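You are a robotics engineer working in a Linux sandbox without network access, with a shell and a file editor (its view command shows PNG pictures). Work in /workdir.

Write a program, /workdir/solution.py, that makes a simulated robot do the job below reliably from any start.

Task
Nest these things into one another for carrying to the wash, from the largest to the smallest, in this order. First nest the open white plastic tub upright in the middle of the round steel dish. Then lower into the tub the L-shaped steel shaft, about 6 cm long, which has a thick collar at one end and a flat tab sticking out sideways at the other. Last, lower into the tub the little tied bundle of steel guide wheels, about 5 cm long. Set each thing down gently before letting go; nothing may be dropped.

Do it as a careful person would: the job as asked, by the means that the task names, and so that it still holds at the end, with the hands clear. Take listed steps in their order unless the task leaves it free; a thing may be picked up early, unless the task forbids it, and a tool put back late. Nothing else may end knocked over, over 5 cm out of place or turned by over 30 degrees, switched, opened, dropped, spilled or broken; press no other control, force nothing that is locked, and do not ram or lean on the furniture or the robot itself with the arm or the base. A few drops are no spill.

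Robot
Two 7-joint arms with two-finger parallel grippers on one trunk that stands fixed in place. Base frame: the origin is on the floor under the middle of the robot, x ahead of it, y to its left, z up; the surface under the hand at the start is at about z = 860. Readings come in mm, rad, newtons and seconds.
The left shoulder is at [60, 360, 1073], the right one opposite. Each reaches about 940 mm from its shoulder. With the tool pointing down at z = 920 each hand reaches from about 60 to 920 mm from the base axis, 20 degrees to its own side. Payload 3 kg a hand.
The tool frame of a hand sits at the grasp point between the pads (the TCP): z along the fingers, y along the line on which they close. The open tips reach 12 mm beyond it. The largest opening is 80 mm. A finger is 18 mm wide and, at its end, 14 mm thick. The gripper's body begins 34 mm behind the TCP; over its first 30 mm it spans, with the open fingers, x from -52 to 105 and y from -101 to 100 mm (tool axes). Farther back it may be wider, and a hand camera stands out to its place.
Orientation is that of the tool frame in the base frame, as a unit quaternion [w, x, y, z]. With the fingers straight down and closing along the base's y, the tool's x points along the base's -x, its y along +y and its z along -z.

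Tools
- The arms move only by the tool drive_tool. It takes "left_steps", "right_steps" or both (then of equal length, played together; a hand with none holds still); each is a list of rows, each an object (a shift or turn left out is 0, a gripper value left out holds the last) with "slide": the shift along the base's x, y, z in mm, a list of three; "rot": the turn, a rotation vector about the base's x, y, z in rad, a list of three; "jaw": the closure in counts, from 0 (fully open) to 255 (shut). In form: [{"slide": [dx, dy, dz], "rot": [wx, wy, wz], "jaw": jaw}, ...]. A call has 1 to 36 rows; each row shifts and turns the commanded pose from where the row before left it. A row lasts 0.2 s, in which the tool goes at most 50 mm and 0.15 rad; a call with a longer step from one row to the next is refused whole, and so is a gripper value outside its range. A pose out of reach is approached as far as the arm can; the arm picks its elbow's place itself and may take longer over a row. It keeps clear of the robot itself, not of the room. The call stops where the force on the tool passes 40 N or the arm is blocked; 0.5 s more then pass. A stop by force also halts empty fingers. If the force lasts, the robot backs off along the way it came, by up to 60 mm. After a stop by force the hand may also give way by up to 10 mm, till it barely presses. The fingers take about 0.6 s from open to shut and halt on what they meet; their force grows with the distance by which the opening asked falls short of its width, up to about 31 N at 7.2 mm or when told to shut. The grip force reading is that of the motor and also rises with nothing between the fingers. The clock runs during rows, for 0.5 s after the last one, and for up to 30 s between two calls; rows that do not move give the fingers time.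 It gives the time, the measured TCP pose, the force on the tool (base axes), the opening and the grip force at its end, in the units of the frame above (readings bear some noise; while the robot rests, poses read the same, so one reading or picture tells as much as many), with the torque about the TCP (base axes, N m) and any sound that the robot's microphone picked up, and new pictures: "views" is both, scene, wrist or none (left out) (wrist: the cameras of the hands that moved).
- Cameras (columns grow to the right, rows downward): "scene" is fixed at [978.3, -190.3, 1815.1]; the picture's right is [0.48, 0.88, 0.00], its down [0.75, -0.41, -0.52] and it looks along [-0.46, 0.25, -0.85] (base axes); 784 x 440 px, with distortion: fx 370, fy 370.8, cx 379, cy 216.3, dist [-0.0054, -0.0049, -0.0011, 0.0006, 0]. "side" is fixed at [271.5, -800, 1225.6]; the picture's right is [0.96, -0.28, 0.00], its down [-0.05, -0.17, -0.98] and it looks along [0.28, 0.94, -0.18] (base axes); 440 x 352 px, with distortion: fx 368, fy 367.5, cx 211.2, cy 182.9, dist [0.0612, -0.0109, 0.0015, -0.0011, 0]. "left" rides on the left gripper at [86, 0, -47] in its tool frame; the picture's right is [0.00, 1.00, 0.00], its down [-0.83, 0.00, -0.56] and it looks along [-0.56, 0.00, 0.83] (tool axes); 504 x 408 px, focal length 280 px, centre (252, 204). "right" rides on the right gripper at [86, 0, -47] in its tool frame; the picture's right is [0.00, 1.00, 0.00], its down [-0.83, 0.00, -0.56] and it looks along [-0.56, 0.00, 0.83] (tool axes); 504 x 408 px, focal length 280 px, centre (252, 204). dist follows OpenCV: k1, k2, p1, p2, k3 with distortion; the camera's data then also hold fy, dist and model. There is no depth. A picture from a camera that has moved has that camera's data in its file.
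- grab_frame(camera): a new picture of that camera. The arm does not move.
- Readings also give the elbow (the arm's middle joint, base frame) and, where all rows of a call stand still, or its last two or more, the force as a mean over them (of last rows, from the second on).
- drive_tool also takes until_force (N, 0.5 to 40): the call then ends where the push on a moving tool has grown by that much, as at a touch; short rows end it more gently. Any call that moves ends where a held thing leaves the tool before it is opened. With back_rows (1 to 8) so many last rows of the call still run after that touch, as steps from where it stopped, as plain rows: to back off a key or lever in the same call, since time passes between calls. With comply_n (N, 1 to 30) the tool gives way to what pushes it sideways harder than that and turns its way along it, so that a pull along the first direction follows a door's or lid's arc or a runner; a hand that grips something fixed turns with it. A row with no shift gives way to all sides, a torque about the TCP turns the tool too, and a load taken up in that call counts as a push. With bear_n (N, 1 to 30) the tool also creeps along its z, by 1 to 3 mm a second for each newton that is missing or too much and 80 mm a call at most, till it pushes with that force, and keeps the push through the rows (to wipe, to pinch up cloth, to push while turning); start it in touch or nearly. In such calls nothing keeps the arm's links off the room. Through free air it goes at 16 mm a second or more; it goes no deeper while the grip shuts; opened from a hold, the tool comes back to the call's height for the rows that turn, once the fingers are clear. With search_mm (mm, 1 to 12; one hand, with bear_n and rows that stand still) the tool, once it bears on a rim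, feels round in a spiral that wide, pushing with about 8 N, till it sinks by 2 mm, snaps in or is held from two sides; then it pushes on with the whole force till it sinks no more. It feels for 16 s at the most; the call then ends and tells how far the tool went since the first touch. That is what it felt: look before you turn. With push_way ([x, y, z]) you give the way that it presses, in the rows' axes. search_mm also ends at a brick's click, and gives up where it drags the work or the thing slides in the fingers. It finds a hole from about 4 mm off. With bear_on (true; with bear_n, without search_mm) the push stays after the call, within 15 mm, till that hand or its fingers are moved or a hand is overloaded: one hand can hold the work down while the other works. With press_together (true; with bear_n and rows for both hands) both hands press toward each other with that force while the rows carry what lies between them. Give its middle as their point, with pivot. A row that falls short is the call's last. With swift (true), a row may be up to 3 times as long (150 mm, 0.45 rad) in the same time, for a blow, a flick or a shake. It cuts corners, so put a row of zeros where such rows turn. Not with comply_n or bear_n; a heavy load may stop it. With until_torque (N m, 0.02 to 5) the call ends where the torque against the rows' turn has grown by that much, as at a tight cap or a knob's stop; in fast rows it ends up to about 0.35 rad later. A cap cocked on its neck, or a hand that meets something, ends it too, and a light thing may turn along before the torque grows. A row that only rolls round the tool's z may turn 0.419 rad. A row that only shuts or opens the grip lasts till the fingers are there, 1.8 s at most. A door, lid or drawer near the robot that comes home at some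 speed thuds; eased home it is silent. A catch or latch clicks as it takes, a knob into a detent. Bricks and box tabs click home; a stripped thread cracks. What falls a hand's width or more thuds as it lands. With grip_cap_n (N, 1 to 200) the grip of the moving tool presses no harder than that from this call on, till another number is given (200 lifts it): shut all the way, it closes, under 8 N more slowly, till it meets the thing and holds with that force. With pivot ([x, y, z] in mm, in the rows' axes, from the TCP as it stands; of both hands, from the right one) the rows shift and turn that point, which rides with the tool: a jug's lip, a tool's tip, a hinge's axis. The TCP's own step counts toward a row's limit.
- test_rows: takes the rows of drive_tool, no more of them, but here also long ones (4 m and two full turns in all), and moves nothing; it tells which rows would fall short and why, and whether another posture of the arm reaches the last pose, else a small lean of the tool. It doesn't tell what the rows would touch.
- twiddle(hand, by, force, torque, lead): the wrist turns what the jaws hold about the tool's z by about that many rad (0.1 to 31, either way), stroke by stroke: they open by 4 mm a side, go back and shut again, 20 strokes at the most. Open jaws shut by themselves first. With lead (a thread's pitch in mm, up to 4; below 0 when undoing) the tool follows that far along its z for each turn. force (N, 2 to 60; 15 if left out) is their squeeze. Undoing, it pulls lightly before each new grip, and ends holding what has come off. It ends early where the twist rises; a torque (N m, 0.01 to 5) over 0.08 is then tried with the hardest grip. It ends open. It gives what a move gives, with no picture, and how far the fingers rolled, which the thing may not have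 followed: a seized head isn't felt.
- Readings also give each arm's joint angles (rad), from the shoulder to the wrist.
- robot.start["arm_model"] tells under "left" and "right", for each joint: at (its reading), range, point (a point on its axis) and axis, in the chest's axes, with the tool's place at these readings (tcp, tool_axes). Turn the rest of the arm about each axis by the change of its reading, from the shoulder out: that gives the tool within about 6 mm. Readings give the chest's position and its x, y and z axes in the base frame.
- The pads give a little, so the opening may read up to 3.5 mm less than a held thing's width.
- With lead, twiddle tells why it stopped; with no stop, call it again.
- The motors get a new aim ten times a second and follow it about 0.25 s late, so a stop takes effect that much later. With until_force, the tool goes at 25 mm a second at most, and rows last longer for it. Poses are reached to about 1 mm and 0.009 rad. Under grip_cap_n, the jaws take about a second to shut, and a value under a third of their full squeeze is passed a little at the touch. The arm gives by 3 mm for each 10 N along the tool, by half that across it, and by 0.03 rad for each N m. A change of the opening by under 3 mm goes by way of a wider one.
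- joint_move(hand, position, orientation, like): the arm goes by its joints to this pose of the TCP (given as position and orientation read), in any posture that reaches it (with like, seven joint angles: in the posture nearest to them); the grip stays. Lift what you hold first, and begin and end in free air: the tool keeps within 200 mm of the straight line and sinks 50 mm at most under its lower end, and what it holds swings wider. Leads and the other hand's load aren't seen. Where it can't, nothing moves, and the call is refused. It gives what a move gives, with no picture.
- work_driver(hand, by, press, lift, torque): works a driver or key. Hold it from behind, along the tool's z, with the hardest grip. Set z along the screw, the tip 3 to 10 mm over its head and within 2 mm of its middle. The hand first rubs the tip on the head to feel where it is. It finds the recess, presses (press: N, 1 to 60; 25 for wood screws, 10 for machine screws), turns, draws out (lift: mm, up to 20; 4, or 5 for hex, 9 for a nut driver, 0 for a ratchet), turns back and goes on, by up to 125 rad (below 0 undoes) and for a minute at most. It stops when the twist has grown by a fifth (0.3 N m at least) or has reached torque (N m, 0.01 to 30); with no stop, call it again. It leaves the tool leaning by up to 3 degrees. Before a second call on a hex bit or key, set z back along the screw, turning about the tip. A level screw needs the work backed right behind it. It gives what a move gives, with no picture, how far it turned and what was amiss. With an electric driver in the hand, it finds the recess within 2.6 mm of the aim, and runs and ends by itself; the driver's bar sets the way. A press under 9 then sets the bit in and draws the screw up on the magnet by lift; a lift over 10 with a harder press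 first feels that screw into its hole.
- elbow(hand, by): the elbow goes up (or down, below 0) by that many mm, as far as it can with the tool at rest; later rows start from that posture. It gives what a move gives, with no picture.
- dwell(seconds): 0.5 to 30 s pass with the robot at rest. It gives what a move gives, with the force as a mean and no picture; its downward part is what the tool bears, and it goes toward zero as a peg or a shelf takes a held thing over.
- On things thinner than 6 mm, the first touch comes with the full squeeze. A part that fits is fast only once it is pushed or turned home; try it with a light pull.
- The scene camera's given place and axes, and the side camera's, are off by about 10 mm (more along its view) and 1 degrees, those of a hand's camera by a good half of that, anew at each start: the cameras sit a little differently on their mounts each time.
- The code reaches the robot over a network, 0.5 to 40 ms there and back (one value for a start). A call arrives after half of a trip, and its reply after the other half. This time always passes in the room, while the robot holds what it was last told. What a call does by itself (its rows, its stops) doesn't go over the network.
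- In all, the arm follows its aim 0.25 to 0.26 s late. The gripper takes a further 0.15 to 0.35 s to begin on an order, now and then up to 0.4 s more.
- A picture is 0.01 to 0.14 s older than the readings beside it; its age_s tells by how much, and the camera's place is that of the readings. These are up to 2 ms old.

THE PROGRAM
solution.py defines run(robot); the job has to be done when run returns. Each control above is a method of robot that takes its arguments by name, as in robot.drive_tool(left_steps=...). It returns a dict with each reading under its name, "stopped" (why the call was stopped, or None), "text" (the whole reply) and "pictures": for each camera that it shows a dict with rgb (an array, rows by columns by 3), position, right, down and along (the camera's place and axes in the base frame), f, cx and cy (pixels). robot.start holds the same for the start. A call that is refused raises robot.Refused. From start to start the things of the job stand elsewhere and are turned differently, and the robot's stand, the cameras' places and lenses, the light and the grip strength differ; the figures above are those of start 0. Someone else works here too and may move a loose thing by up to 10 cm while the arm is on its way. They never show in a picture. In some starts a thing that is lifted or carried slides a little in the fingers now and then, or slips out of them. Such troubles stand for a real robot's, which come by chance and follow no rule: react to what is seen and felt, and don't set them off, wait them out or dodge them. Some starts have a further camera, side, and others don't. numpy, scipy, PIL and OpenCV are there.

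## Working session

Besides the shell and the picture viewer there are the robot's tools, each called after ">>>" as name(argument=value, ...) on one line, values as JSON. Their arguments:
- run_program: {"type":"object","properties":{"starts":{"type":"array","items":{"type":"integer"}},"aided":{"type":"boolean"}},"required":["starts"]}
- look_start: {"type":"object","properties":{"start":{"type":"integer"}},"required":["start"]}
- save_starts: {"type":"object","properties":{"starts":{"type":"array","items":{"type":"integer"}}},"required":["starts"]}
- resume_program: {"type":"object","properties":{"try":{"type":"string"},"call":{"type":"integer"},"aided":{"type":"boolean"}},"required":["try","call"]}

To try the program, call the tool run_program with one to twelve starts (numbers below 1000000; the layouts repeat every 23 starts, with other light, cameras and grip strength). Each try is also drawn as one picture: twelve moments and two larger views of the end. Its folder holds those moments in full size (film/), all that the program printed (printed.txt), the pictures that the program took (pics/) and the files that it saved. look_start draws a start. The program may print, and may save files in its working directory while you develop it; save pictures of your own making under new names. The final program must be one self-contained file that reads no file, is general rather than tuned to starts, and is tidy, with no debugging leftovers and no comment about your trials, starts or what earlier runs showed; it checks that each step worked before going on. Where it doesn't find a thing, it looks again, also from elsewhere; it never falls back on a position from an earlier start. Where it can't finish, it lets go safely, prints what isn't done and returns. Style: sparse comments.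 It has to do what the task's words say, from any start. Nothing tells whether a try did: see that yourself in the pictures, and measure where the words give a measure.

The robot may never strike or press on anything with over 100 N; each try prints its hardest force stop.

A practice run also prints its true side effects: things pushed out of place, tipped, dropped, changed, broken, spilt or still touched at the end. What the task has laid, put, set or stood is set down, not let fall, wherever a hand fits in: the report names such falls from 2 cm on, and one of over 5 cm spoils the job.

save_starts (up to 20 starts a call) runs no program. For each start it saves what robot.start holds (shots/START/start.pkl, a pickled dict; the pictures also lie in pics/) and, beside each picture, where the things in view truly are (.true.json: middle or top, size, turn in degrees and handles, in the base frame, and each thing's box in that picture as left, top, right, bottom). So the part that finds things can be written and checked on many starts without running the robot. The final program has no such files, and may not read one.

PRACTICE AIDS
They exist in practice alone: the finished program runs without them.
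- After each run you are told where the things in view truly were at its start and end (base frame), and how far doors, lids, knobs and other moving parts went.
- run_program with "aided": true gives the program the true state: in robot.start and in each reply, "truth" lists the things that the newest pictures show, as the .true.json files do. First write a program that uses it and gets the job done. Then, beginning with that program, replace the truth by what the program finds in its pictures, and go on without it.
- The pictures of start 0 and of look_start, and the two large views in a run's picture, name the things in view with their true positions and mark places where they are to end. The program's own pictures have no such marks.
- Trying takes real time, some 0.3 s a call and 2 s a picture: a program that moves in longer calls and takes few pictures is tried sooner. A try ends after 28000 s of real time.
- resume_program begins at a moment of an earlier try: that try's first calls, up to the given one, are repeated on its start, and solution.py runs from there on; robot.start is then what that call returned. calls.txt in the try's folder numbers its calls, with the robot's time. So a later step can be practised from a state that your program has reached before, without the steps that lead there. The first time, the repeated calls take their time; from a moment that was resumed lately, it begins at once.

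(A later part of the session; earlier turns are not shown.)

```bash
cd /workdir; ls; wc -l src/*; cat src/a_head.py src/b_view.py
```

```text
__pycache__
build.sh
dbg.py
kin.py
lib0.py
lib1.py
mont.py
pics
runs
shots
showlog.py
solution.py
src
start0
summ.py
t1.py
t2.py
t3.py
t4.py
t5.py
t6.py
t7.py
t8.py
v
vis0.py
   45 src/a_head.py
  149 src/b_view.py
   62 src/c_round.py
  112 src/d_parts.py
  183 src/e_arm.py
  103 src/f_grasp.py
  260 src/g_job.py
   37 src/z_debug.py
  951 total
"""Nest the tub in the steel dish, then lower the shaft and the wheel bundle into the tub."""
from itertools import combinations, product
from types import SimpleNamespace

import cv2
import numpy as np
from scipy.optimize import least_squares, minimize
from scipy.spatial.transform import Rotation

TABLE = 860.0
TUB_RADIUS, TUB_HEIGHT, TUB_FLOOR = 51.0, 67.0, 4.0
DISH_RADIUS, DISH_HEIGHT, DISH_FLOOR = 74.5, 42.0, 14.0
UP = np.array([0.0, 0.0, 1.0])
rad = np.radians


class Trouble(Exception):
    """A step did not work out; the message says which."""


def turn(vector):
    return Rotation.from_rotvec(vector).as_matrix()


def heading(angle):
    return np.array([np.cos(angle), np.sin(angle), 0.0])


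def wrap(angle):
    return (angle + np.pi) % (2 * np.pi) - np.pi


def at(point, z):
    return np.array([point[0], point[1], z], float)


def apart(a, b):
    return float(np.hypot(a[0] - b[0], a[1] - b[1]))


def circle(radius, count):
    angles = np.linspace(0, 2 * np.pi, count, endpoint=False)
    return radius * np.stack([np.cos(angles), np.sin(angles), 0 * angles], 1)


# ---------------------------------------------------------------- pictures

def blur(image, sigma):
    return cv2.GaussianBlur(image, (0, 0), sigma)


def sample(image, pixels):
    grid = np.ascontiguousarray(pixels, np.float32)
    values = cv2.remap(image, grid.reshape(-1, grid.shape[-2], 2), None, cv2.INTER_LINEAR,
                       borderMode=cv2.BORDER_REPLICATE)
    return values.reshape(grid.shape[:-1])


class View:
    """A picture of a hand camera, with the geometry to go between pixels and the room."""

    def __init__(self, picture, gap, mount, wood=None):
        colour = np.log(blur(picture["rgb"].astype(np.float32), 0.7) + 12)
        self.light, self.blue = colour.mean(2), colour[..., 2].copy()
        self.warmth = colour[..., 0] - colour[..., 2]
        self.f, self.gap, self.covered = picture["f"], gap, None
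        self.centre = np.array([picture["cx"], picture["cy"]]) - 0.5
        u, _, vt = np.linalg.svd(np.array([picture[k] for k in ("right", "down", "along")]).T)
        self.given = np.array(picture["position"], float), u @ vt
        self.adjust(mount, wood)

    def adjust(self, mount, wood=None):
        place, axes = self.given
        self.eye, self.axes = place + axes @ mount[:3], axes @ turn(mount[3:6])
        self.tip_row = self.centre[1] + self.f * (31 - mount[1]) / (92 - mount[2])
        if wood is not None:
            glare = (self.blue - np.log(235)) / 0.08
            self.solid = np.clip(np.maximum((wood - self.warmth - 0.09) / 0.10, glare), 0, 1).astype(np.float32)

    def pixel(self, points):
        local = (np.asarray(points) - self.eye) @ self.axes
        return self.centre + self.f * local[..., :2] / np.maximum(local[..., 2:], 1e-3)

    def point(self, pixels, z):
        rays = np.insert((pixels - self.centre) / self.f, 2, 1.0, axis=-1) @ self.axes.T
        return self.eye + rays * (z - self.eye[2]) / rays[..., 2:]

    def cover(self, points):
        """Leave out what lies behind a held thing with these corners."""
        self.covered = np.zeros(self.light.shape, np.float32)
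        hull = cv2.convexHull(np.int32(np.clip(self.pixel(points), -3000, 3000)))
        cv2.fillConvexPoly(self.covered, hull, 1.0)
        cv2.polylines(self.covered, [hull], True, 1.0, 9)

    def shows(self, pixels):
        u, v = pixels[..., 0], pixels[..., 1]
        height, width = self.light.shape
        clear = (v < self.tip_row) | (np.abs(u - self.centre[0]) < 1.3 * self.gap - 22)
        if self.covered is not None:
            clear &= sample(self.covered, pixels) < 0.5
        return clear & (u > 2) & (u < width - 3) & (v > 2) & (v < height - 3)


class Plan:
    """A level grid over the bench, on which pictures are laid out as seen from above."""

    def __init__(self, low, high, cell):
        self.low, self.cell = np.array(low[:2], float), cell
        self.xy = np.stack(np.meshgrid(*(np.arange(low[k], high[k], cell) for k in (0, 1))), -1)

    def pixels(self, view, z):
        return view.pixel(np.insert(self.xy, 2, z, axis=-1))

    def read(self, image, points):
        return sample(image, (points[..., :2] - self.low) / self.cell)

    def peaks(self, score, count, spacing):
        score = score.copy()
        for _ in range(count):
            _, best, _, (column, row) = cv2.minMaxLoc(score)
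            if best <= 0:
                return
            yield row, column
            cv2.circle(score, (column, row), int(spacing / self.cell), 0, -1)


def match_grain(plan, first, second, reach):
    """Pairs of places at which two plans show the same patch of wood grain."""
    (a, a_ok), (b, b_ok), half = first, second, 24
    found = []
    for row, column in product(*(range(2 * half, n - 2 * half, half) for n in a.shape)):
        if min(a_ok[row, column], b_ok[row, column]) < 0.9:
            continue
        patch, window = (image[row - r:row + r + 1, column - r:column + r + 1]
                         for image, r in ((a, half), (b, half + reach)))
        fit = cv2.matchTemplate(window, patch, cv2.TM_CCOEFF_NORMED)
        _, best, _, (u, v) = cv2.minMaxLoc(fit)
        if best > 0.45 and 0 < u < 2 * reach and 0 < v < 2 * reach:
            fine = [(p - q) / (2 * (p + q - 2 * best) - 1e-9) for p, q in
                    ((fit[v, u - 1], fit[v, u + 1]), (fit[v - 1, u], fit[v + 1, u]))]
            shift = (np.array([u, v]) + fine - reach) * plan.cell
            found.append([plan.xy[row, column], plan.xy[row, column] + shift])
    return np.array(found)


def calibrate(views, middle):
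    """How the camera sits on its mount, the bench's height and the warmth of its wood."""
    plan = Plan(middle - 330, middle + 330, 1.0)
    pixels = [plan.pixels(view, TABLE) for view in views]
    warm = np.concatenate([sample(v.warmth, p)[v.shows(p)] for v, p in zip(views, pixels)])
    wood = float(np.median(warm[warm > np.percentile(warm, 80) - 0.15]))
    spread = np.array([6, 6, 8, 0.01, 0.01, 0.01, 3])
    guess, pairs = np.zeros(7), []

    def misses(values):
        z = TABLE + values[6]
        for view in views:
            view.adjust(values)
        gaps = [(a.point(pa, z) - b.point(pb, z))[:, :2].ravel() for a, pa, b, pb in pairs]
        return np.concatenate(gaps + [0.5 * values / spread])

    for reach in (22, 5):
        z, grains = TABLE + guess[6], []
        for view in views:
            view.adjust(guess, wood)
            grid = plan.pixels(view, z)
            bare = view.shows(grid) & (sample(view.solid, grid) < 0.5)
            bare = cv2.erode(bare.astype(np.float32), np.ones((9, 9)))
            light = sample(view.light, grid)
            grains.append(((blur(light, 1.2) - blur(light, 5)) * bare, cv2.blur(bare, (49, 49))))
        pairs = []
        for i, j in combinations(range(len(views)), 2):
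            found = match_grain(plan, grains[i], grains[j], reach)
            if len(found):
                found = np.insert(found, 2, z, axis=-1)
                pairs.append((views[i], views[i].pixel(found[:, 0]),
                              views[j], views[j].pixel(found[:, 1])))
        for scale in (3.0, 0.7):
            guess = least_squares(misses, guess, loss="cauchy", f_scale=scale, x_scale=spread).x
    agreeing = int(np.sum(np.abs(misses(guess)[:-7]) < 1.5)) // 2
    for view in views:
        view.adjust(guess, wood)
    return guess[:6], TABLE + guess[6], wood, agreeing


def climb(score, start, steps):
    """The best parameters near the given ones, and their score."""
    start, steps = np.array(start, float), np.array(steps, float)
    simplex = np.vstack([np.zeros(len(steps)), np.eye(len(steps))])
    best = minimize(lambda x: -score(start + x * steps), simplex[0], method="Nelder-Mead",
                    options=dict(initial_simplex=simplex, xatol=0.04, fatol=1e-3, maxfev=400))
    return start + best.x * steps, -best.fun
```

```bash
cd /workdir; cat src/c_round.py src/d_parts.py
```

```text
# ---------------------------------------------------------------- the tub and the dish

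def rim_score(view, name, centre, axis=UP, width=1.0):
    """How well the picture shows the rim there (0 to 1), and the share of it that is in view."""
    radius = TUB_RADIUS if name == "tub" else DISH_RADIUS
    ring = circle(1.0, 120) @ turn(np.cross(UP, axis)).T
    middle = view.pixel(centre + ring * radius)
    outward = view.pixel(centre + ring * (radius + 1)) - middle
    outward *= 1.3 * width / np.maximum(np.linalg.norm(outward, axis=1, keepdims=True), 1e-6)
    seen = view.shows(middle)
    sides = np.stack([middle - outward, middle + outward])
    (warm_in, warm_out), (blue_in, blue_out) = sample(view.warmth, sides), sample(view.blue, sides)
    if name == "tub":
        step = np.tanh((blue_in - blue_out) / 0.3)
    else:
        step = np.tanh(np.maximum(warm_out - warm_in, 0) / 0.2 + np.abs(blue_in - blue_out) / 1.2)
    return float(step[seen].sum() / max(seen.sum(), 40)), float(seen.mean())


def fit_rim(view, name, guess, slack=3.0):
    """The upright rim near the guess. Its height is free, since its size tells the range."""
    def score(centre, width):
        return rim_score(view, name, centre, UP, width)[0] - 0.002 * ((centre[2] - guess[2]) / slack) ** 2

    centre = guess
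    for width, step in ((3.0, 3.0), (1.0, 1.0)):
        centre, _ = climb(lambda c: score(c, width), centre, [step] * 3)
    return SimpleNamespace(centre=centre, score=rim_score(view, name, centre)[0],
                           seen=rim_score(view, name, centre)[1])


def find_rim(view, name, z, low, high):
    """The best match for the tub's or the dish's rim at height z within a patch of the bench."""
    radius = TUB_RADIUS if name == "tub" else DISH_RADIUS
    plan = Plan(np.array(low[:2]) - 90, np.array(high[:2]) + 90, 2.0)
    grid = plan.pixels(view, z)
    seen = view.shows(grid).astype(np.float32)
    solid, blue = sample(view.solid, grid), blur(sample(view.blue, grid) - sample(view.warmth, grid), 1.0)
    slope = cv2.Sobel(blue, -1, 1, 0) + 1j * cv2.Sobel(blue, -1, 0, 1)
    edges = seen * slope ** 2 / (np.abs(slope) ** 2 + 0.1)
    span = np.arange(-44, 45) * plan.cell
    offset = span[None] + 1j * span[:, None]
    band = np.exp(-0.5 * ((np.abs(offset) - radius) / 1.5) ** 2)
    disc = np.abs(offset) < radius - 3

    def mean(image, kernel, total):
        return cv2.filter2D(np.float32(image), -1, np.float32(kernel / total), borderType=0)

    facing = band * np.exp(2j * np.angle(offset))
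    round_edge = mean(edges.real, facing.real, band.sum()) + mean(edges.imag, facing.imag, band.sum())
    filled = mean(solid * seen + (1 - seen), disc, disc.sum())
    score = round_edge * filled ** 2
    score[(plan.xy < low[:2]).any(-1) | (plan.xy > high[:2]).any(-1)] = 0
    fits = []
    for row, column in plan.peaks(score, 4, 10):
        fit = fit_rim(view, name, at(plan.xy[row, column], z))
        fit.score *= filled[row, column]
        fit.rank = fit.score * score[row, column]
        fits.append(fit)
    return sorted(fits, key=lambda fit: -fit.rank)


# ---------------------------------------------------------------- the shaft and the wheels

def cylinder(middle, axis, radius, length):
    """Points on both rims of a cylinder whose axis runs along x (0), y (1) or z (2)."""
    ends = [circle(radius, 24) + UP * side * length / 2 for side in (-1, 1)]
    return np.roll(np.vstack(ends), axis + 1, axis=1) + middle


def laid(solids, tilt):
    """The solids turned by the rotation vector and dropped onto z = 0."""
    solids = [points @ turn(tilt).T for points in solids]
    return [points - UP * min(p[:, 2].min() for p in solids) for points in solids]


# The shaft runs along x from the middle of its collar; the bundle's x is its middle wheel's axle.
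TAB = np.array([[28, 0], [28.5, 18], [31, 29.5], [35.5, 31.5], [39, 29], [40.5, 20], [41.5, 0]])
SHAFT = [cylinder([0, 0, 0], 0, 9.2, 11), cylinder([21.5, 0, 0], 0, 5.5, 43), np.insert(TAB, 2, 0, axis=1)]
WHEELS = [cylinder([0, 0, 19.5], 0, 9.6, 6), cylinder([13, 0, 12], 2, 9.7, 5),
          cylinder([-12, -1.4, 12], 2, 9.7, 5), cylinder([9.7, 4.3, 4], 2, 9.7, 5),
          cylinder([-10.5, 1, 4], 2, 9.7, 5)]


def lying(name, solids, side=0, upright=True):
    return SimpleNamespace(name=name, solids=solids, side=side, upright=upright)


RESTS = {
    "shaft": [lying("shaft", laid([p * [1, side, 1] for p in SHAFT], [0, 0.12, 0]), side) for side in (1, -1)],
    "wheels": [lying("wheels", [p + UP * 1.5 for p in laid(WHEELS, [0, 0, 0])])] + [
        lying("wheels", laid(WHEELS, [side * np.pi / 2, 0, 0]), side, False) for side in (1, -1)],
}


def outline(view, solids):
    """Points on the outline of the solids as the camera sees it, and its outward normals in pixels."""
    hulls, points, normals, owner = [], [], [], []
    for index, solid in enumerate(solids):
        pixels = view.pixel(solid).astype(np.float32)
        order = cv2.convexHull(pixels, returnPoints=False)[:, 0]
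        corners, flat = solid[np.append(order, order[0])], pixels[np.append(order, order[0])]
        sides = np.diff(flat, axis=0)
        lengths = np.linalg.norm(sides, axis=1)
        facing = sides[:, ::-1] * [1, -1] / lengths[:, None]
        hulls.append((flat[:-1], facing))
        run = np.append(0, np.cumsum(lengths))
        marks = np.arange(0, run[-1], 1.2 * view.f / np.linalg.norm(solid[0] - view.eye))
        points.append(np.stack([np.interp(marks, run, corners[:, k]) for k in range(3)], 1))
        normals.append(facing[np.searchsorted(run, marks, "right") - 1])
        owner.append(np.full(len(marks), index))
    points, normals, owner = np.vstack(points), np.vstack(normals), np.concatenate(owner)
    outside, keep = view.pixel(points) + normals, np.ones(len(points), bool)
    for index, (corners, facing) in enumerate(hulls):
        keep &= (owner == index) | (np.einsum("pck,ck->pc", outside[:, None] - corners, facing).max(1) > 0)
    return points[keep], normals[keep]


def posed(points, pose, z):
    return points @ turn(UP * pose[2]).T + at(pose, z)


def part_scorer(view, rest, pose, z, width):
    """A function that rates poses near this one by how well the part's outline fits the picture."""
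    points, normals = outline(view, [posed(solid, pose, z) for solid in rest.solids])
    body = (points - at(pose, z)) @ turn(UP * pose[2])
    normals = normals * max(1.0, width * view.f / np.linalg.norm(at(pose, z) - view.eye))
    along = normals[:, ::-1] * [1, -1]
    offsets = np.stack([-normals, normals, -along, along])

    def score(trial):
        middle = view.pixel(posed(body, trial, z))
        solid, light = sample(view.solid, middle + offsets[:2]), sample(view.light, middle + offsets)
        across, lengthwise = np.abs(light[0] - light[1]), np.abs(light[2] - light[3])
        edge = np.tanh(np.maximum(across - 1.5 * lengthwise, 0) / 0.2)
        value = solid[0] * (1 - solid[1]) + 0.6 * solid[0] * solid[1] * edge + 0.25 * edge
        return float(np.mean(value * view.shows(middle)) / 1.25)
    return score


def fit_part(view, rest, pose, z):
    for width, step in ((3.0, 3.0), (1.5, 1.5), (1.0, 0.7)):
        pose, score = climb(part_scorer(view, rest, pose, z, width), pose, [step, step, step * 0.05])
    return SimpleNamespace(rest=rest, pose=pose, score=score, base=z)


def find_part(view, name, z, around, radius, tipped=False):
    """Poses of the part within the radius, best first."""
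    plan = Plan(np.array(around[:2]) - radius - 50, np.array(around[:2]) + radius + 50, 1.5)
    grid = plan.pixels(view, z + 9)
    solid = sample(view.solid, grid) * view.shows(grid)
    far = np.linalg.norm(plan.xy - around[:2], axis=-1) > radius
    slope = (np.array(around[:2]) - view.eye[:2]) / (view.eye[2] - z)
    fits = []
    for rest in RESTS[name]:
        if not (rest.upright or tipped):
            continue
        yaws, scores = rad(np.arange(0, 360, 12)), []
        for yaw in yaws:
            shape = np.zeros((75, 75), np.uint8)
            for points in rest.solids:
                points = posed(points, (0, 0, yaw), -9)
                cells = (points[:, :2] + points[:, 2:] * slope) / plan.cell + 37
                cv2.fillConvexPoly(shape, cv2.convexHull(np.int32(cells * 16)), 1, shift=4)
            halo = cv2.dilate(shape, cv2.getStructuringElement(cv2.MORPH_ELLIPSE, (7, 7))) - shape
            inside, outside = (cv2.filter2D(solid, -1, np.float32(k / k.sum())) for k in (shape, halo))
            scores.append(inside ** 2 * (1 - 0.8 * outside))
        best, which = np.max(scores, 0), np.argmax(scores, 0)
        best[far] = 0
        for row, column in plan.peaks(best, 6, 8):
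            fits.append(fit_part(view, rest, [*plan.xy[row, column], yaws[which[row, column]]], z))
    return sorted(fits, key=lambda fit: -fit.score)
```

```bash
cd /workdir; cat src/e_arm.py src/f_grasp.py
```

```text
# ---------------------------------------------------------------- the arms

CAMERA = np.array([86.0, 0.0, -47.0])
TIP, PALM = 12.0, 34.0
TWIST_RANGE = (-0.3, 4.5)


class Slipped(Trouble):
    """The held thing has left the fingers."""


def tool_axes(facing, lean):
    """The tool with its camera side toward `facing` and its fingers leaning along the vector `lean`."""
    return turn([lean[1], -lean[0], 0]) @ turn(UP * facing) @ np.diag([1.0, -1.0, -1.0])


def facing_and_lean(axes):
    lean = at(axes[:2, 2], 0)
    lean *= np.arccos(min(1.0, -axes[2, 2])) / max(np.linalg.norm(lean), 1e-9)
    level = turn([-lean[1], lean[0], 0]) @ axes
    return np.arctan2(level[1, 0], level[0, 0]), lean


class Arm:
    def __init__(self, robot, side):
        self.robot, self.side, self.sign = robot, side, 1 if side == "right" else -1
        self.shoulder = np.array(robot.start["arm_model"][side]["point"][0]) + robot.start["chest position"]
        self.mount, self.table, self.wood = np.zeros(6), TABLE, None
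        self.grasped = None
        self.aim = None
        self.read(robot.start)

    def read(self, reply):
        w, x, y, z = reply[self.side + "_orientation"]
        self.pos = np.array(reply[self.side + "_position"], float)
        self.axes = Rotation.from_quat([x, y, z, w]).as_matrix()
        self.gap = reply[self.side + "_opening"]
        self.joints = reply[self.side + "_joint angles"]
        if self.aim is None or reply["stopped"] or self.astray():
            facing, lean = facing_and_lean(self.axes)
            rough = self.bearing(self.pos) - self.sign * (self.joints[6] + np.pi)
            self.aim = self.pos, rough + wrap(facing - rough), lean

    def astray(self):
        pos, facing, lean = self.aim
        angle = Rotation.from_matrix(tool_axes(facing, lean) @ self.axes.T).magnitude()
        return np.linalg.norm(pos - self.pos) > 7 or angle > 0.05

    def bearing(self, point):
        return np.arctan2(point[1] - self.shoulder[1], point[0] - self.shoulder[0])

    def facing(self, point, twist):
        return self.bearing(point) - self.sign * twist

    def twist(self, point, facing):
        """How far the last joint is turned from the posture with the camera on the far side."""
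        return (self.sign * (self.bearing(point) - facing) - TWIST_RANGE[0]) % (2 * np.pi) + TWIST_RANGE[0]

    def slack(self, pos, axes):
        """Millimetres left before the arm is stretched out or folded up at this pose."""
        flange = pos - 207 * axes[:, 2] - self.shoulder
        along = flange @ axes[:, 2]
        wrist = np.hypot(along, np.sqrt(np.maximum(np.sum(flange ** 2, -1) - along ** 2, 0)) - 88)
        return np.minimum(719 - wrist, wrist - 225)

    def drive(self, rows, **options):
        reply = self.robot.drive_tool(**{self.side + "_steps": rows}, **options)
        self.read(reply)
        if self.grasped is not None and self.gap < 0.45 * self.grasped:
            self.grasped = None
            raise Slipped("the thing slipped out of the fingers")
        return reply["stopped"]

    def glide(self, pos, facing, lean, step, gap=None, **options):
        """Go in a straight line; tells why it stopped short, if it did."""
        start, end = np.hstack(self.aim), np.hstack([pos, facing, lean])
        change = end - start
        count = max(1, int(np.ceil(max(np.linalg.norm(change[:3]) / step, np.linalg.norm(change[3:]) / 0.13))))
        shares = np.ones(count)
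        if count > 1 and step > 12:
            shares = np.append(np.append(0.5, shares[1:]), 0.5)
        marks = start + np.outer(np.append(0, np.cumsum(shares)) / count, change)
        for first in range(0, len(marks) - 1, 36):
            part = marks[first:first + 37]
            rows = [{"slide": (b - a)[:3].tolist(),
                     "rot": Rotation.from_matrix(tool_axes(b[3], b[4:]) @ tool_axes(a[3], a[4:]).T).as_rotvec().tolist()}
                    for a, b in zip(part, part[1:])]
            if gap is not None:
                rows[0]["jaw"] = round(255 * (1 - gap / 80))
            self.aim = part[-1, :3], part[-1, 3], part[-1, 4:]
            stopped = self.drive(rows, **options)
            if stopped:
                return stopped
        return None

    def move(self, pos, facing=None, lean=None, step=45, gap=None):
        lean = self.aim[2] if lean is None else lean
        facing = self.aim[1] if facing is None else self.facing(pos, self.twist(pos, facing))
        stopped = self.glide(pos, facing, lean, step, gap)
        if not stopped and np.linalg.norm(self.pos - pos) < 12:
            return
        raise Trouble(f"the {self.side} hand did not get to its place")

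    def shift(self, offset, step=15, gap=None):
        self.move(self.aim[0] + offset, step=step, gap=gap)

    def rise(self, z):
        """Go up to this height, drawing in where the arm would be stretched."""
        if self.pos[2] < z - 5:
            pos = at(self.aim[0], z)
            for _ in range(20):
                if self.slack(pos, self.axes) > 2 or apart(pos, self.shoulder) < 600:
                    break
                pos -= 3 * heading(self.bearing(pos))
            self.move(pos, step=25)

    def feel_down(self, z, force=2.5, step=2.5):
        """Sink toward this height till something is touched; tells whether it was."""
        return bool(self.glide(at(self.aim[0], z), self.aim[1], self.aim[2], step, until_force=force))

    def settle(self, pos):
        """Take out what the hand still lacks to this place."""
        for _ in range(2):
            if np.linalg.norm(pos - self.pos) > 1.2:
                self.shift(pos - self.pos, step=8)

    def open(self, gap):
        self.grasped = None
        self.drive([{"jaw": round(255 * (1 - gap / 80))}, {}, {}])

    def close(self, narrowest, widest):
        """Shut the fingers; tells whether they hold something of the expected width."""
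        self.drive([{"jaw": 255}])
        self.drive([{}])
        if narrowest < self.gap < widest:
            self.grasped = self.gap
        return self.grasped is not None

    def look(self):
        picture = self.robot.grab_frame(camera=self.side)["pictures"][self.side]
        return View(picture, self.gap, self.mount, self.wood)

    def overlook(self, point, height, gap=80):
        """A picture from straight above the point, or from as near to that as the arm gets."""
        bearing = self.bearing(point)
        tilt = rad(np.interp(apart(point, self.shoulder), [420, 750], [12, 34]))
        lean = heading(bearing) * tilt
        axes = tool_axes(bearing, lean)
        pos = at(point, self.table + height) - axes @ CAMERA
        for _ in range(100):
            if self.slack(pos, axes) > 15:
                break
            pos += heading(bearing) * (-5 if apart(pos, self.shoulder) > 600 else 5)
        self.travel(pos, bearing, lean, gap=None if self.grasped else gap)
        return self.look()

    def travel(self, pos, facing, lean, step=45, gap=None):
        """Go to a pose by a way that passes over everything on the bench."""
        clear = self.table + 130
        if apart(pos, self.pos) > 90:
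            self.rise(clear if pos[2] >= clear else min(clear, self.pos[2] + 80))
        self.move(pos, facing, lean, step, gap)

    def calibrate(self):
        """Look at the bench from several sides to learn how the camera sits; gives the pictures."""
        views, mirror = [], np.array([1, self.sign, 1])
        for pos, twist, tilt in (((310, 60, 420), 4.1, 0), ((480, 0, 270), 3.8, 0), ((560, 40, 240), 2.0, 0),
                                 ((620, 40, 270), 0.1, 0), ((560, 30, 220), 0.0, 25)):
            pos = pos * mirror + UP * TABLE
            self.move(pos, self.facing(pos, twist), heading(self.bearing(pos)) * rad(tilt), gap=80)
            views.append(self.look())
        self.mount, self.table, self.wood, agreeing = calibrate(views, np.array([560, 60]) * mirror[:2])
        if agreeing < 60:
            raise Trouble(f"the {self.side} camera could not be checked against the bench")
        return views

    def park(self):
        self.rise(self.table + 160)
        pos = np.array([380, -self.sign * 600, TABLE + 440])
        self.move(at(self.pos + (self.shoulder - self.pos) * 0.15, TABLE + 400), lean=np.zeros(3))
        self.move(pos, self.facing(pos, np.pi), np.zeros(3))


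# ---------------------------------------------------------------- grips

# For each part: the jaws' gap on the way in, the widths that count as a hold, and where the TCP goes.
GRIPS = {
    "shaft": SimpleNamespace(gap=35, widths=(16, 24), along=-2.0, tips=4.0, rest=0.0, turn=0.0, pitch=22),
    "wheels": SimpleNamespace(gap=20, widths=(4, 11), along=0.0, tips=21.0, rest=19.0, turn=np.pi / 2, pitch=0),
}


def hand_points(gap):
    """Points on the parts of the hand that come nearest to the bench, in the tool's axes."""
    fingers = [(x, side * (gap / 2 + y), z) for side in (-1, 1) for x in (-9, 0, 9)
               for y, z in ((1, TIP), (7, TIP), (14, TIP), (20, -12), (26, -22))]
    body = [(x, y, z) for x, z in ((-30, -50), (-20, -PALM), (20, -PALM), (30, -50)) for y in range(-100, 101, 10)]
    fittings = list(product((-52, -40, -30), (-17, 0, 17), [-38])) + list(product((75, 105), (-15, 0, 15), [-PALM]))
    wrist = np.vstack([circle(55, 16) + (0, 0, z) for z in (-100, -150, -200)])
    return np.vstack([fingers, body, fittings, wrist])


class Ground:
    """How high things may stand round a place: what isn't bare wood, and the things that are known."""

    def __init__(self, view, part, blocks):
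        self.plan = Plan(part.pose[:2] - 260, part.pose[:2] + 260, 2.0)
        grid = self.plan.pixels(view, part.base + 6)
        solid = np.where(view.shows(grid), sample(view.solid, grid), 1)
        self.height = np.float32(solid > 0.5) * 14
        self.mark([posed(points, part.pose, 0) for points in part.rest.solids], 0, 7)
        for points, height in blocks:
            self.mark([points], height, 2)

    def mark(self, solids, height, border):
        for points in solids:
            hull = cv2.convexHull(np.int32(np.rint((points[:, :2] - self.plan.low) / self.plan.cell)))
            cv2.fillConvexPoly(self.height, hull, float(height))
            cv2.polylines(self.height, [hull], True, float(height), border)

    def overlap(self, points, base):
        """How deep the deepest of the points would lie in something."""
        return float(np.max(self.plan.read(self.height, points) + base - points[:, 2]))


def grip_pose(part, style):
    """The tool's pose for a grip, given as (half turns, skew, pitch, roll)."""
    grip, (half_turns, skew, pitch, roll) = GRIPS[part.rest.name], style
    facing = part.pose[2] + grip.turn + half_turns * np.pi + rad(skew)
    lean = heading(facing) * rad(pitch) + heading(facing + np.pi / 2) * rad(roll)
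    axes = tool_axes(facing, lean)
    corners = np.array(list(product((-9, 9), (-grip.gap / 2 - 7, grip.gap / 2 + 7), [TIP]))) @ axes.T
    pos = posed(np.array([grip.along, 0, grip.tips - corners[:, 2].min()]), part.pose, part.base)
    pos -= at(axes[:, 2], 0) * 8
    return pos, facing, lean


def choose_grip(arm, part, ground, direct):
    """The best grip that the arm can reach; a direct one also suits lowering the part into the tub."""
    grip, best = GRIPS[part.rest.name], None
    hand = hand_points(grip.gap)
    for style in product((0, 1), (0, -6, 6, -12, 12), range(-44, 45, 2), (0, -4, 4, -8, 8, -12, 12)):
        half_turns, skew, pitch, roll = style
        droop = pitch if part.rest.name == "wheels" or half_turns == 0 else -pitch
        if direct and not grip.pitch - 20 * (grip.pitch == 0) - 2 <= droop <= grip.pitch + 20:
            continue
        cost = 0.3 * abs(droop - grip.pitch) * direct + 0.15 * abs(pitch) + 0.35 * abs(skew) + 0.8 * abs(roll)
        if best is not None and cost > best[0]:
            continue
        pos, facing, lean = grip_pose(part, style)
        axes, twist = tool_axes(facing, lean), arm.twist(pos, facing)
        slack = arm.slack(pos, axes)
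        if slack < 1.5 or twist > TWIST_RANGE[1]:
            continue
        overlap = ground.overlap(pos + hand @ axes.T, part.base)
        cost += 0.5 * max(0, 8 - slack) + 1.5 * max(0, overlap + 2) + 0.3 * twist
        if best is None or cost < best[0]:
            best = cost, style, overlap
    return best and SimpleNamespace(style=best[1], overlap=best[2], direct=direct)


def plan_lowering(arm, tub, held, gap, taken):
    """The tool's pose over the tub that leaves most room round the fingers and the held part."""
    offsets = np.stack(np.meshgrid(np.arange(-26, 27, 2.0), np.arange(-12, 13, 1.5), [0]), -1).reshape(-1, 1, 3)
    knuckles = np.array(list(product((-10.5, 10.5), (-gap / 2 - 26, gap / 2 + 26), [-24])))
    body = np.vstack(held.solids)[::3]
    best = None
    for twist, tilt in product(np.arange(-0.1, 4.2, 0.2), (0, 2, 4, 6)):
        facing, lean = arm.facing(tub, twist), heading(arm.bearing(tub)) * rad(tilt)
        axes = tool_axes(facing, lean)
        shifts = offsets @ turn(UP * facing).T
        points = shifts + body @ axes.T
        room = np.minimum(48 - np.linalg.norm((shifts + knuckles @ axes.T)[..., :2], axis=-1).max(1),
                          42 - np.linalg.norm(points[..., :2], axis=-1).max(1))
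        merit = np.minimum(room, 5) + 0.05 * room - 0.5 * tilt - 0.2 * twist
        if taken is not None:
            merit += 0.4 * np.minimum(taken(tub + points).min(1), 5) - 2 * np.maximum(2 - room, 0)
        places = at(tub, tub[2] + 25) + shifts[:, 0]
        slack = arm.slack(places, axes)
        merit -= 0.2 * np.maximum(12 - slack, 0) + 100 * (slack < 2)
        index = int(np.argmax(merit))
        if best is None or merit[index] > best[0]:
            best = merit[index], shifts[index, 0], facing, lean
    return best[1:] if best[0] > -20 else None
```

```bash
cd /workdir; cat src/g_job.py src/z_debug.py build.sh showlog.py mont.py dbg.py
```

```text
# ---------------------------------------------------------------- the job

ZONE = (200, -380), (720, 520)


class Job:
    def __init__(self, robot):
        self.arms = {side: Arm(robot, side) for side in ("right", "left")}
        self.arm = self.arms["right"]
        self.rims, self.parts, self.done = {}, {}, []
        self.survey = None

    def rim_height(self, name):
        if name == "dish":
            return self.arm.table + DISH_HEIGHT
        return self.arm.table + TUB_HEIGHT + DISH_FLOOR * ("tub" in self.done)

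    def see_rim(self, view, name, around, radius):
        fits = find_rim(view, name, self.rim_height(name), around[:2] - radius, around[:2] + radius)
        if fits and fits[0].score > (0.55 if name == "tub" else 0.35) and fits[0].seen > 0.3:
            self.rims[name] = fits[0].centre
            return fits[0].centre
        return None

    def locate_rim(self, name):
        """Look for the tub or the dish from above: where it was seen last, then all over the bench."""
        places = [self.rims[name]] if name in self.rims else []
        for place in places + [np.array(p, float) for p in product((360, 560), (-150, 100, 330))]:
            centre = self.see_rim(self.arm.overlook(place, 330), name, place, 190)
            if centre is not None:
                return centre
        raise Trouble(f"the {name} was not found")

    def begin(self):
        self.arms["left"].park()
        self.survey = self.arm.calibrate()[0]
        for name in ("dish", "tub"):
            fits = find_rim(self.survey, name, self.rim_height(name), *ZONE)
            fits = [f for f in fits if all(apart(f.centre, c) > 60 for c in self.rims.values())]
            if fits:
                self.rims[name] = fits[0].centre

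    # ------------------------------------------------------------ the tub

    def wall_grip(self, rim, twist):
        """The pose that pinches the wall of a tub with this rim, leaning as the wall does."""
        facing = self.arm.facing(rim, twist)
        inward = heading(facing + self.arm.sign * np.pi / 2)
        return rim - inward * 47.5 - UP * 9, facing, inward * rad(5)

    def wall_twist(self, rim):
        def merit(twist):
            pos, facing, lean = self.wall_grip(rim, twist)
            slack = min(self.arm.slack(pos + UP * z, tool_axes(facing, lean)) for z in (0, 80))
            return min(slack, 60) - 10 * abs(twist - np.pi / 2)
        return max(np.arange(0.1, 4.3, 0.1), key=merit)

    def pick_tub(self):
        arm, rim = self.arm, self.rims["tub"]
        twist = self.wall_twist(rim)
        for height in (85, 45, 45, 45):
            pos, facing, lean = self.wall_grip(rim, twist)
            arm.travel(pos + UP * height, facing, lean, gap=28)
            before, rim = rim, self.see_rim(arm.look(), "tub", rim, 130)
            if rim is None:
                self.rims.pop("tub")
                raise Trouble("the tub is no longer in sight")
            if height < 50 and apart(before, rim) < 6:
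                break
        pos = self.wall_grip(rim, twist)[0]
        arm.settle(pos + UP * 30 - at(lean, 0) * 15)
        if arm.feel_down(pos[2], force=4, step=5):
            raise Trouble("the fingers met something over the tub")
        if not arm.close(1.5, 9):
            raise Trouble("the fingers missed the tub's wall")
        return SimpleNamespace(rim=(rim - arm.pos) @ arm.axes, axis=UP @ arm.axes)

    def see_held_tub(self, view, held):
        """Bring the tub's pose in the hand up to date, and mask it out of the view."""
        arm = self.arm

        def pose(values):
            return arm.pos + arm.axes @ (held.rim + values[:3]), arm.axes @ turn([*values[3:], 0]) @ held.axis

        values = np.zeros(5)
        for width in (8.0, 3.0, 1.2):
            values, score = climb(lambda v: rim_score(view, "tub", *pose(v), width)[0], values,
                                  width * np.array([0.5, 0.5, 0.5, 0.01, 0.01]))
        note("held tub", values, score)
        rim, axis = pose(values if score > 0.5 else np.zeros(5))
        held.rim, held.axis = (rim - arm.pos) @ arm.axes, axis @ arm.axes
        ring = circle(1.0, 24) @ turn(np.cross(UP, axis)).T
        view.cover(np.vstack([rim + ring * TUB_RADIUS, rim - axis * TUB_HEIGHT + ring * 45]))

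    def tub_over(self, dish, held, height):
        """The pose that holds the tub upright with its foot this high over the dish's rim."""
        rim = dish + UP * (TUB_HEIGHT + height)
        _, facing, lean = self.wall_grip(rim, self.wall_twist(rim))
        axes = tool_axes(facing, lean)
        axes = turn(np.cross(axes @ held.axis, UP)) @ axes
        return rim - axes @ held.rim, *facing_and_lean(axes)

    def nest_tub(self):
        arm = self.arm
        dish = self.locate_rim("dish")
        if "tub" not in self.rims:
            self.locate_rim("tub")
        held = self.pick_tub()
        arm.rise(arm.pos[2] + DISH_HEIGHT + 18)
        for _ in range(5):
            pos, facing, lean = self.tub_over(dish, held, 15)
            arm.move(pos, facing, lean, step=30)
            view = arm.look()
            self.see_held_tub(view, held)
            dish = self.see_rim(view, "dish", dish, 130)
            if dish is None:
                dish = self.locate_rim("dish")
                continue
            wanted = self.tub_over(dish, held, 15)
            if np.linalg.norm(wanted[0] - pos) < 6 and np.linalg.norm(wanted[2] - lean) < 0.04:
                break
        arm.move(*self.tub_over(dish, held, -15), step=10)
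        floor = self.tub_over(dish, held, DISH_FLOOR - DISH_HEIGHT)[0]
        arm.settle(floor + UP * 10)
        touched = arm.feel_down(floor[2] - 7, force=2, step=2)
        note("tub down", touched, arm.pos - floor)
        if not touched:
            raise Trouble("the tub did not meet the dish's floor")
        arm.open(24)
        arm.shift(-arm.axes[:, 2] * 45)
        self.done.append("tub")
        view = arm.overlook(dish, 260)
        tub, dish = self.see_rim(view, "tub", dish, 60), self.see_rim(view, "dish", dish, 60)
        note("nested", tub, dish)

    # ------------------------------------------------------------ the parts

    def see_part(self, view, name, around, radius, least=0.5):
        fits = find_part(view, name, self.arm.table, around, radius)
        note("see", name, [(f.pose.round(2), round(f.score, 2)) for f in fits[:1]],
             [round(f.score, 2) for f in fits if apart(f.pose, fits[0].pose) > 15][:1])
        if fits and fits[0].score > least:
            self.parts[name] = fits[0]
            return fits[0]
        return None

    def locate_part(self, name):
        places = [self.parts[name].pose] if name in self.parts else []
        for place in places + [np.array(p, float) for p in product((830, 620, 420), (-110, 120))]:
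            view = self.arm.overlook(place, 260)
            part = self.see_part(view, name, view.eye, 190)
            if part is not None:
                return part, view
        raise Trouble(f"the {name} was not found")

    def blocks(self, name):
        """Outlines and heights of the known things that stand in the hand's way."""
        found = [(self.rims["dish"] + circle(DISH_RADIUS, 16), DISH_HEIGHT),
                 (self.rims["tub"] + circle(TUB_RADIUS, 16), DISH_FLOOR + TUB_HEIGHT)]
        for other, part in self.parts.items():
            if other != name and other not in self.done:
                found += [(posed(points, part.pose, 0), points[:, 2].max()) for points in part.rest.solids]
        return found

    def pick_part(self, part, choice):
        arm, name = self.arm, part.rest.name
        grip = GRIPS[name]
        for _ in range(4):
            pos, facing, lean = grip_pose(part, choice.style)
            over = pos + UP * 45
            while arm.slack(over, tool_axes(facing, lean)) < 2:
                over -= heading(arm.bearing(over)) * 2
            arm.travel(over, facing, lean, gap=grip.gap)
            before, part = part, self.see_part(arm.look(), name, part.pose, 25, 0.4)
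            if part is None:
                raise Trouble(f"the {name} is no longer in its place")
            if apart(before.pose, part.pose) < 6:
                break
        part.pose[2] = before.pose[2] + wrap(2 * (part.pose[2] - before.pose[2])) / 2
        pos, facing, lean = grip_pose(part, choice.style)
        arm.move(pos + UP * 16, facing, lean, step=15)
        arm.settle(pos + UP * 14)
        back = grip.tips - grip.rest
        touched = arm.feel_down(pos[2] - back - 7, force=2, step=2)
        note("pick", name, choice.style, choice.overlap, touched, arm.pos - pos)
        arm.look()
        if arm.pos[2] > pos[2] + 6:
            raise Trouble(f"the fingers met something over the {name}")
        sunk = arm.pos[2] + back - pos[2]
        arm.settle(pos + UP * sunk)
        if not arm.close(*grip.widths):
            raise Trouble(f"the fingers missed the {name}")
        note("closed", arm.gap, arm.pos - pos)
        arm.look()
        squared = part.pose + [0, 0, rad(choice.style[1])]
        solids = [(posed(points, squared, part.base + sunk) - arm.pos) @ arm.axes for points in part.rest.solids]
        arm.rise(arm.pos[2] + 55)
        arm.look()
        return SimpleNamespace(name=name, solids=solids)

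    def lower_part(self, held):
        arm = self.arm
        tub = self.rims["tub"]
        gap = arm.gap + 6
        taken = None
        if "shaft" in self.done:
            def taken(points):
                return np.linalg.norm(points[..., None, :2] - self.inside[:, :2], axis=-1).min(-1)
        offset, facing, lean = plan_lowering(arm, tub, held, gap, taken)
        depth = -(np.vstack(held.solids) @ tool_axes(facing, lean).T)[:, 2].min()
        over = tub + offset + UP * (depth + 18)
        toward = at(arm.pos - over, 0) / apart(arm.pos, over)
        arm.move(over + toward * min(140, apart(arm.pos, over) / 2), facing, lean, step=30)
        for _ in range(4):
            arm.move(tub + offset + UP * (depth + 18), facing, lean, step=30)
            view = arm.look()
            view.cover(arm.pos + np.vstack(held.solids) @ arm.axes.T)
            before, tub = tub, self.see_rim(view, "tub", tub, 130)
            if tub is None:
                tub = self.locate_rim("tub")
            elif apart(before, tub) < 6:
                break
        lowest = tub + offset - UP * PALM
        floor = tub + offset + UP * (depth + TUB_FLOOR - TUB_HEIGHT)
        arm.settle(at(floor, tub[2] + depth + 5))
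        arm.feel_down(max(floor[2], lowest[2]) + 12, force=4, step=5)
        touched = arm.feel_down(lowest[2] - 4, force=2, step=1.5)
        note("lower", held.name, offset, facing, lean, depth, touched, arm.pos - floor, arm.pos - lowest)
        arm.look()
        self.inside = (arm.pos + np.vstack(held.solids) @ arm.axes.T)[::2]
        self.inside = np.vstack([self.inside, (self.inside[24:36] + self.inside[36:48]) / 2])
        arm.open(gap)
        arm.look()
        arm.shift(UP * 65)
        self.done.append(held.name)
        arm.overlook(tub, 220)

    def nest_part(self, name):
        part, view = self.locate_part(name)
        if name == "shaft":
            self.see_part(view, "wheels", view.eye, 190)
        choice = choose_grip(self.arm, part, Ground(view, part, self.blocks(name)), True)
        note("choice", choice)
        if choice is None or choice.overlap > 3:
            raise Trouble("no grip")
        self.lower_part(self.pick_part(part, choice))

    def work(self):
        self.begin()
        self.nest_tub()
        self.nest_part("shaft")
        self.nest_part("wheels")


def run(robot):
    job = Job(robot)
    try:
        job.work()
    except Trouble as trouble:
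        print("Not done:", trouble)

import pickle, traceback, sys
LOG=[]; NOTES=open('notes.txt','w')
np.set_printoptions(suppress=True,linewidth=200,precision=2,legacy='1.25')
def note(*a): print('#',*a,file=NOTES,flush=True)
KEEP={'screw tub':'tub','steel parts dish':'dish','flag shaft':'shaft','tied guide wheels':'wheels'}
class Spy:
    def __init__(s,robot): s.r=robot; s.start=robot.start; s.Refused=robot.Refused; s.n=0; s.last={}; s.seen={}
    def __getattr__(s,name):
        f=getattr(s.r,name)
        def call(**k):
            r=f(**k); s.n+=1
            fr=sys._getframe(1); names=[]
            while fr and fr.f_code.co_name!='run': names.append(fr.f_code.co_name); fr=fr.f_back
            where='<'.join(n for n in names if n not in('drive','glide','work'))
            if name=='grab_frame':
                T={KEEP[t['name']]:t for t in r.get('truth',[]) if t['name'] in KEEP}
                c=k['camera']
                LOG.append(dict(tag=where,n=s.n,pic=r['pictures'][c],cam=c,truth=T,r=s.last.get(c)))
                ch=[]
                for n,t in T.items():
                    v=(t['centre'],t['yaw'],t['tilt'])
                    if s.seen.get(n)!=v: ch.append((n,*v)); s.seen[n]=v
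                print(s.n,'PIC',len(LOG)-1,where,ch,file=NOTES,flush=True)
            else:
                h='left' if 'left_steps' in k or k.get('hand')=='left' else 'right'
                if h+'_position' in r:
                    s.last[h]={a:b for a,b in r.items() if a not in('pictures','text','truth')}
                    extra=[l for l in r['text'].split('\n') if 'sound' in l or 'heard' in l or 'short' in l]
                    print(s.n,h[0],where,r['time_s'],r[h+'_position'],r[h+'_opening'],r[h+'_force'],np.round(r[h+'_joint angles'],1),(r['stopped'] or '')[:110],extra or '',file=NOTES,flush=True)
            return r
        return call
_run=run
def run(robot):
    try: _run(Spy(robot))
    except Exception: print(traceback.format_exc()[-700:])
    pickle.dump(LOG,open('log.pkl','wb'))
cd /workdir; cat src/[a-g]_*.py > solution.py; [ "$1" = final ] || cat src/z_debug.py >> solution.py; python3 -m py_compile solution.py
import sys,pickle
from mont import mont
def show(run,idx=None,cols=4,scale=.8,out='v/a.png'):
    L=pickle.load(open(f'runs/{run}/log.pkl','rb'))
    if idx: L=[L[i] for i in idx]
    print([l['tag'] for l in L])
    mont([l['pic']['rgb'][:,:,::-1] for l in L],cols,out,scale)
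if __name__=='__main__': show(sys.argv[1],eval(sys.argv[2]) if len(sys.argv)>2 else None,*[eval(a) for a in sys.argv[3:]])
import sys,cv2,numpy as np
def mont(ims,cols,out,scale=1):
    ims=[cv2.imread(i) if isinstance(i,str) else i for i in ims]
    ims=[cv2.cvtColor(i,cv2.COLOR_GRAY2BGR) if i.ndim==2 else i for i in ims]
    if scale!=1: ims=[cv2.resize(i,None,fx=scale,fy=scale,interpolation=cv2.INTER_CUBIC if scale>1 else cv2.INTER_AREA) for i in ims]
    h=max(i.shape[0] for i in ims); w=max(i.shape[1] for i in ims)
    rows=(len(ims)+cols-1)//cols
    M=np.zeros((rows*h,cols*w,3),np.uint8)
    for k,i in enumerate(ims): M[k//cols*h:k//cols*h+i.shape[0],k%cols*w:k%cols*w+i.shape[1]]=i
    cv2.imwrite(out,M)
if __name__=='__main__': mont(sys.argv[4:],int(sys.argv[2]),sys.argv[1],float(sys.argv[3]))
import pickle,time,json,glob,sys
exec(''.join(open(f'src/{n}.py').read() for n in ('a_head','b_view','c_round','d_parts')))
from mont import mont
np.set_printoptions(suppress=True,linewidth=200,precision=1,legacy='1.25')
def truth(s,n):
    for t in json.load(open(f'shots/{s%23}/pics/000_scene.true.json'))['things']:
        if t['name']==n: return t
def drawfit(im,v,f,col=(0,0,255),S=1):
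    p,_=outline(v,[posed(x,f.pose,f.base) for x in f.rest.solids])
    for u in v.pixel(p): cv2.circle(im,tuple(((u+.5)*S).astype(int).tolist()),0 if S<2 else 1,col,-1)
```

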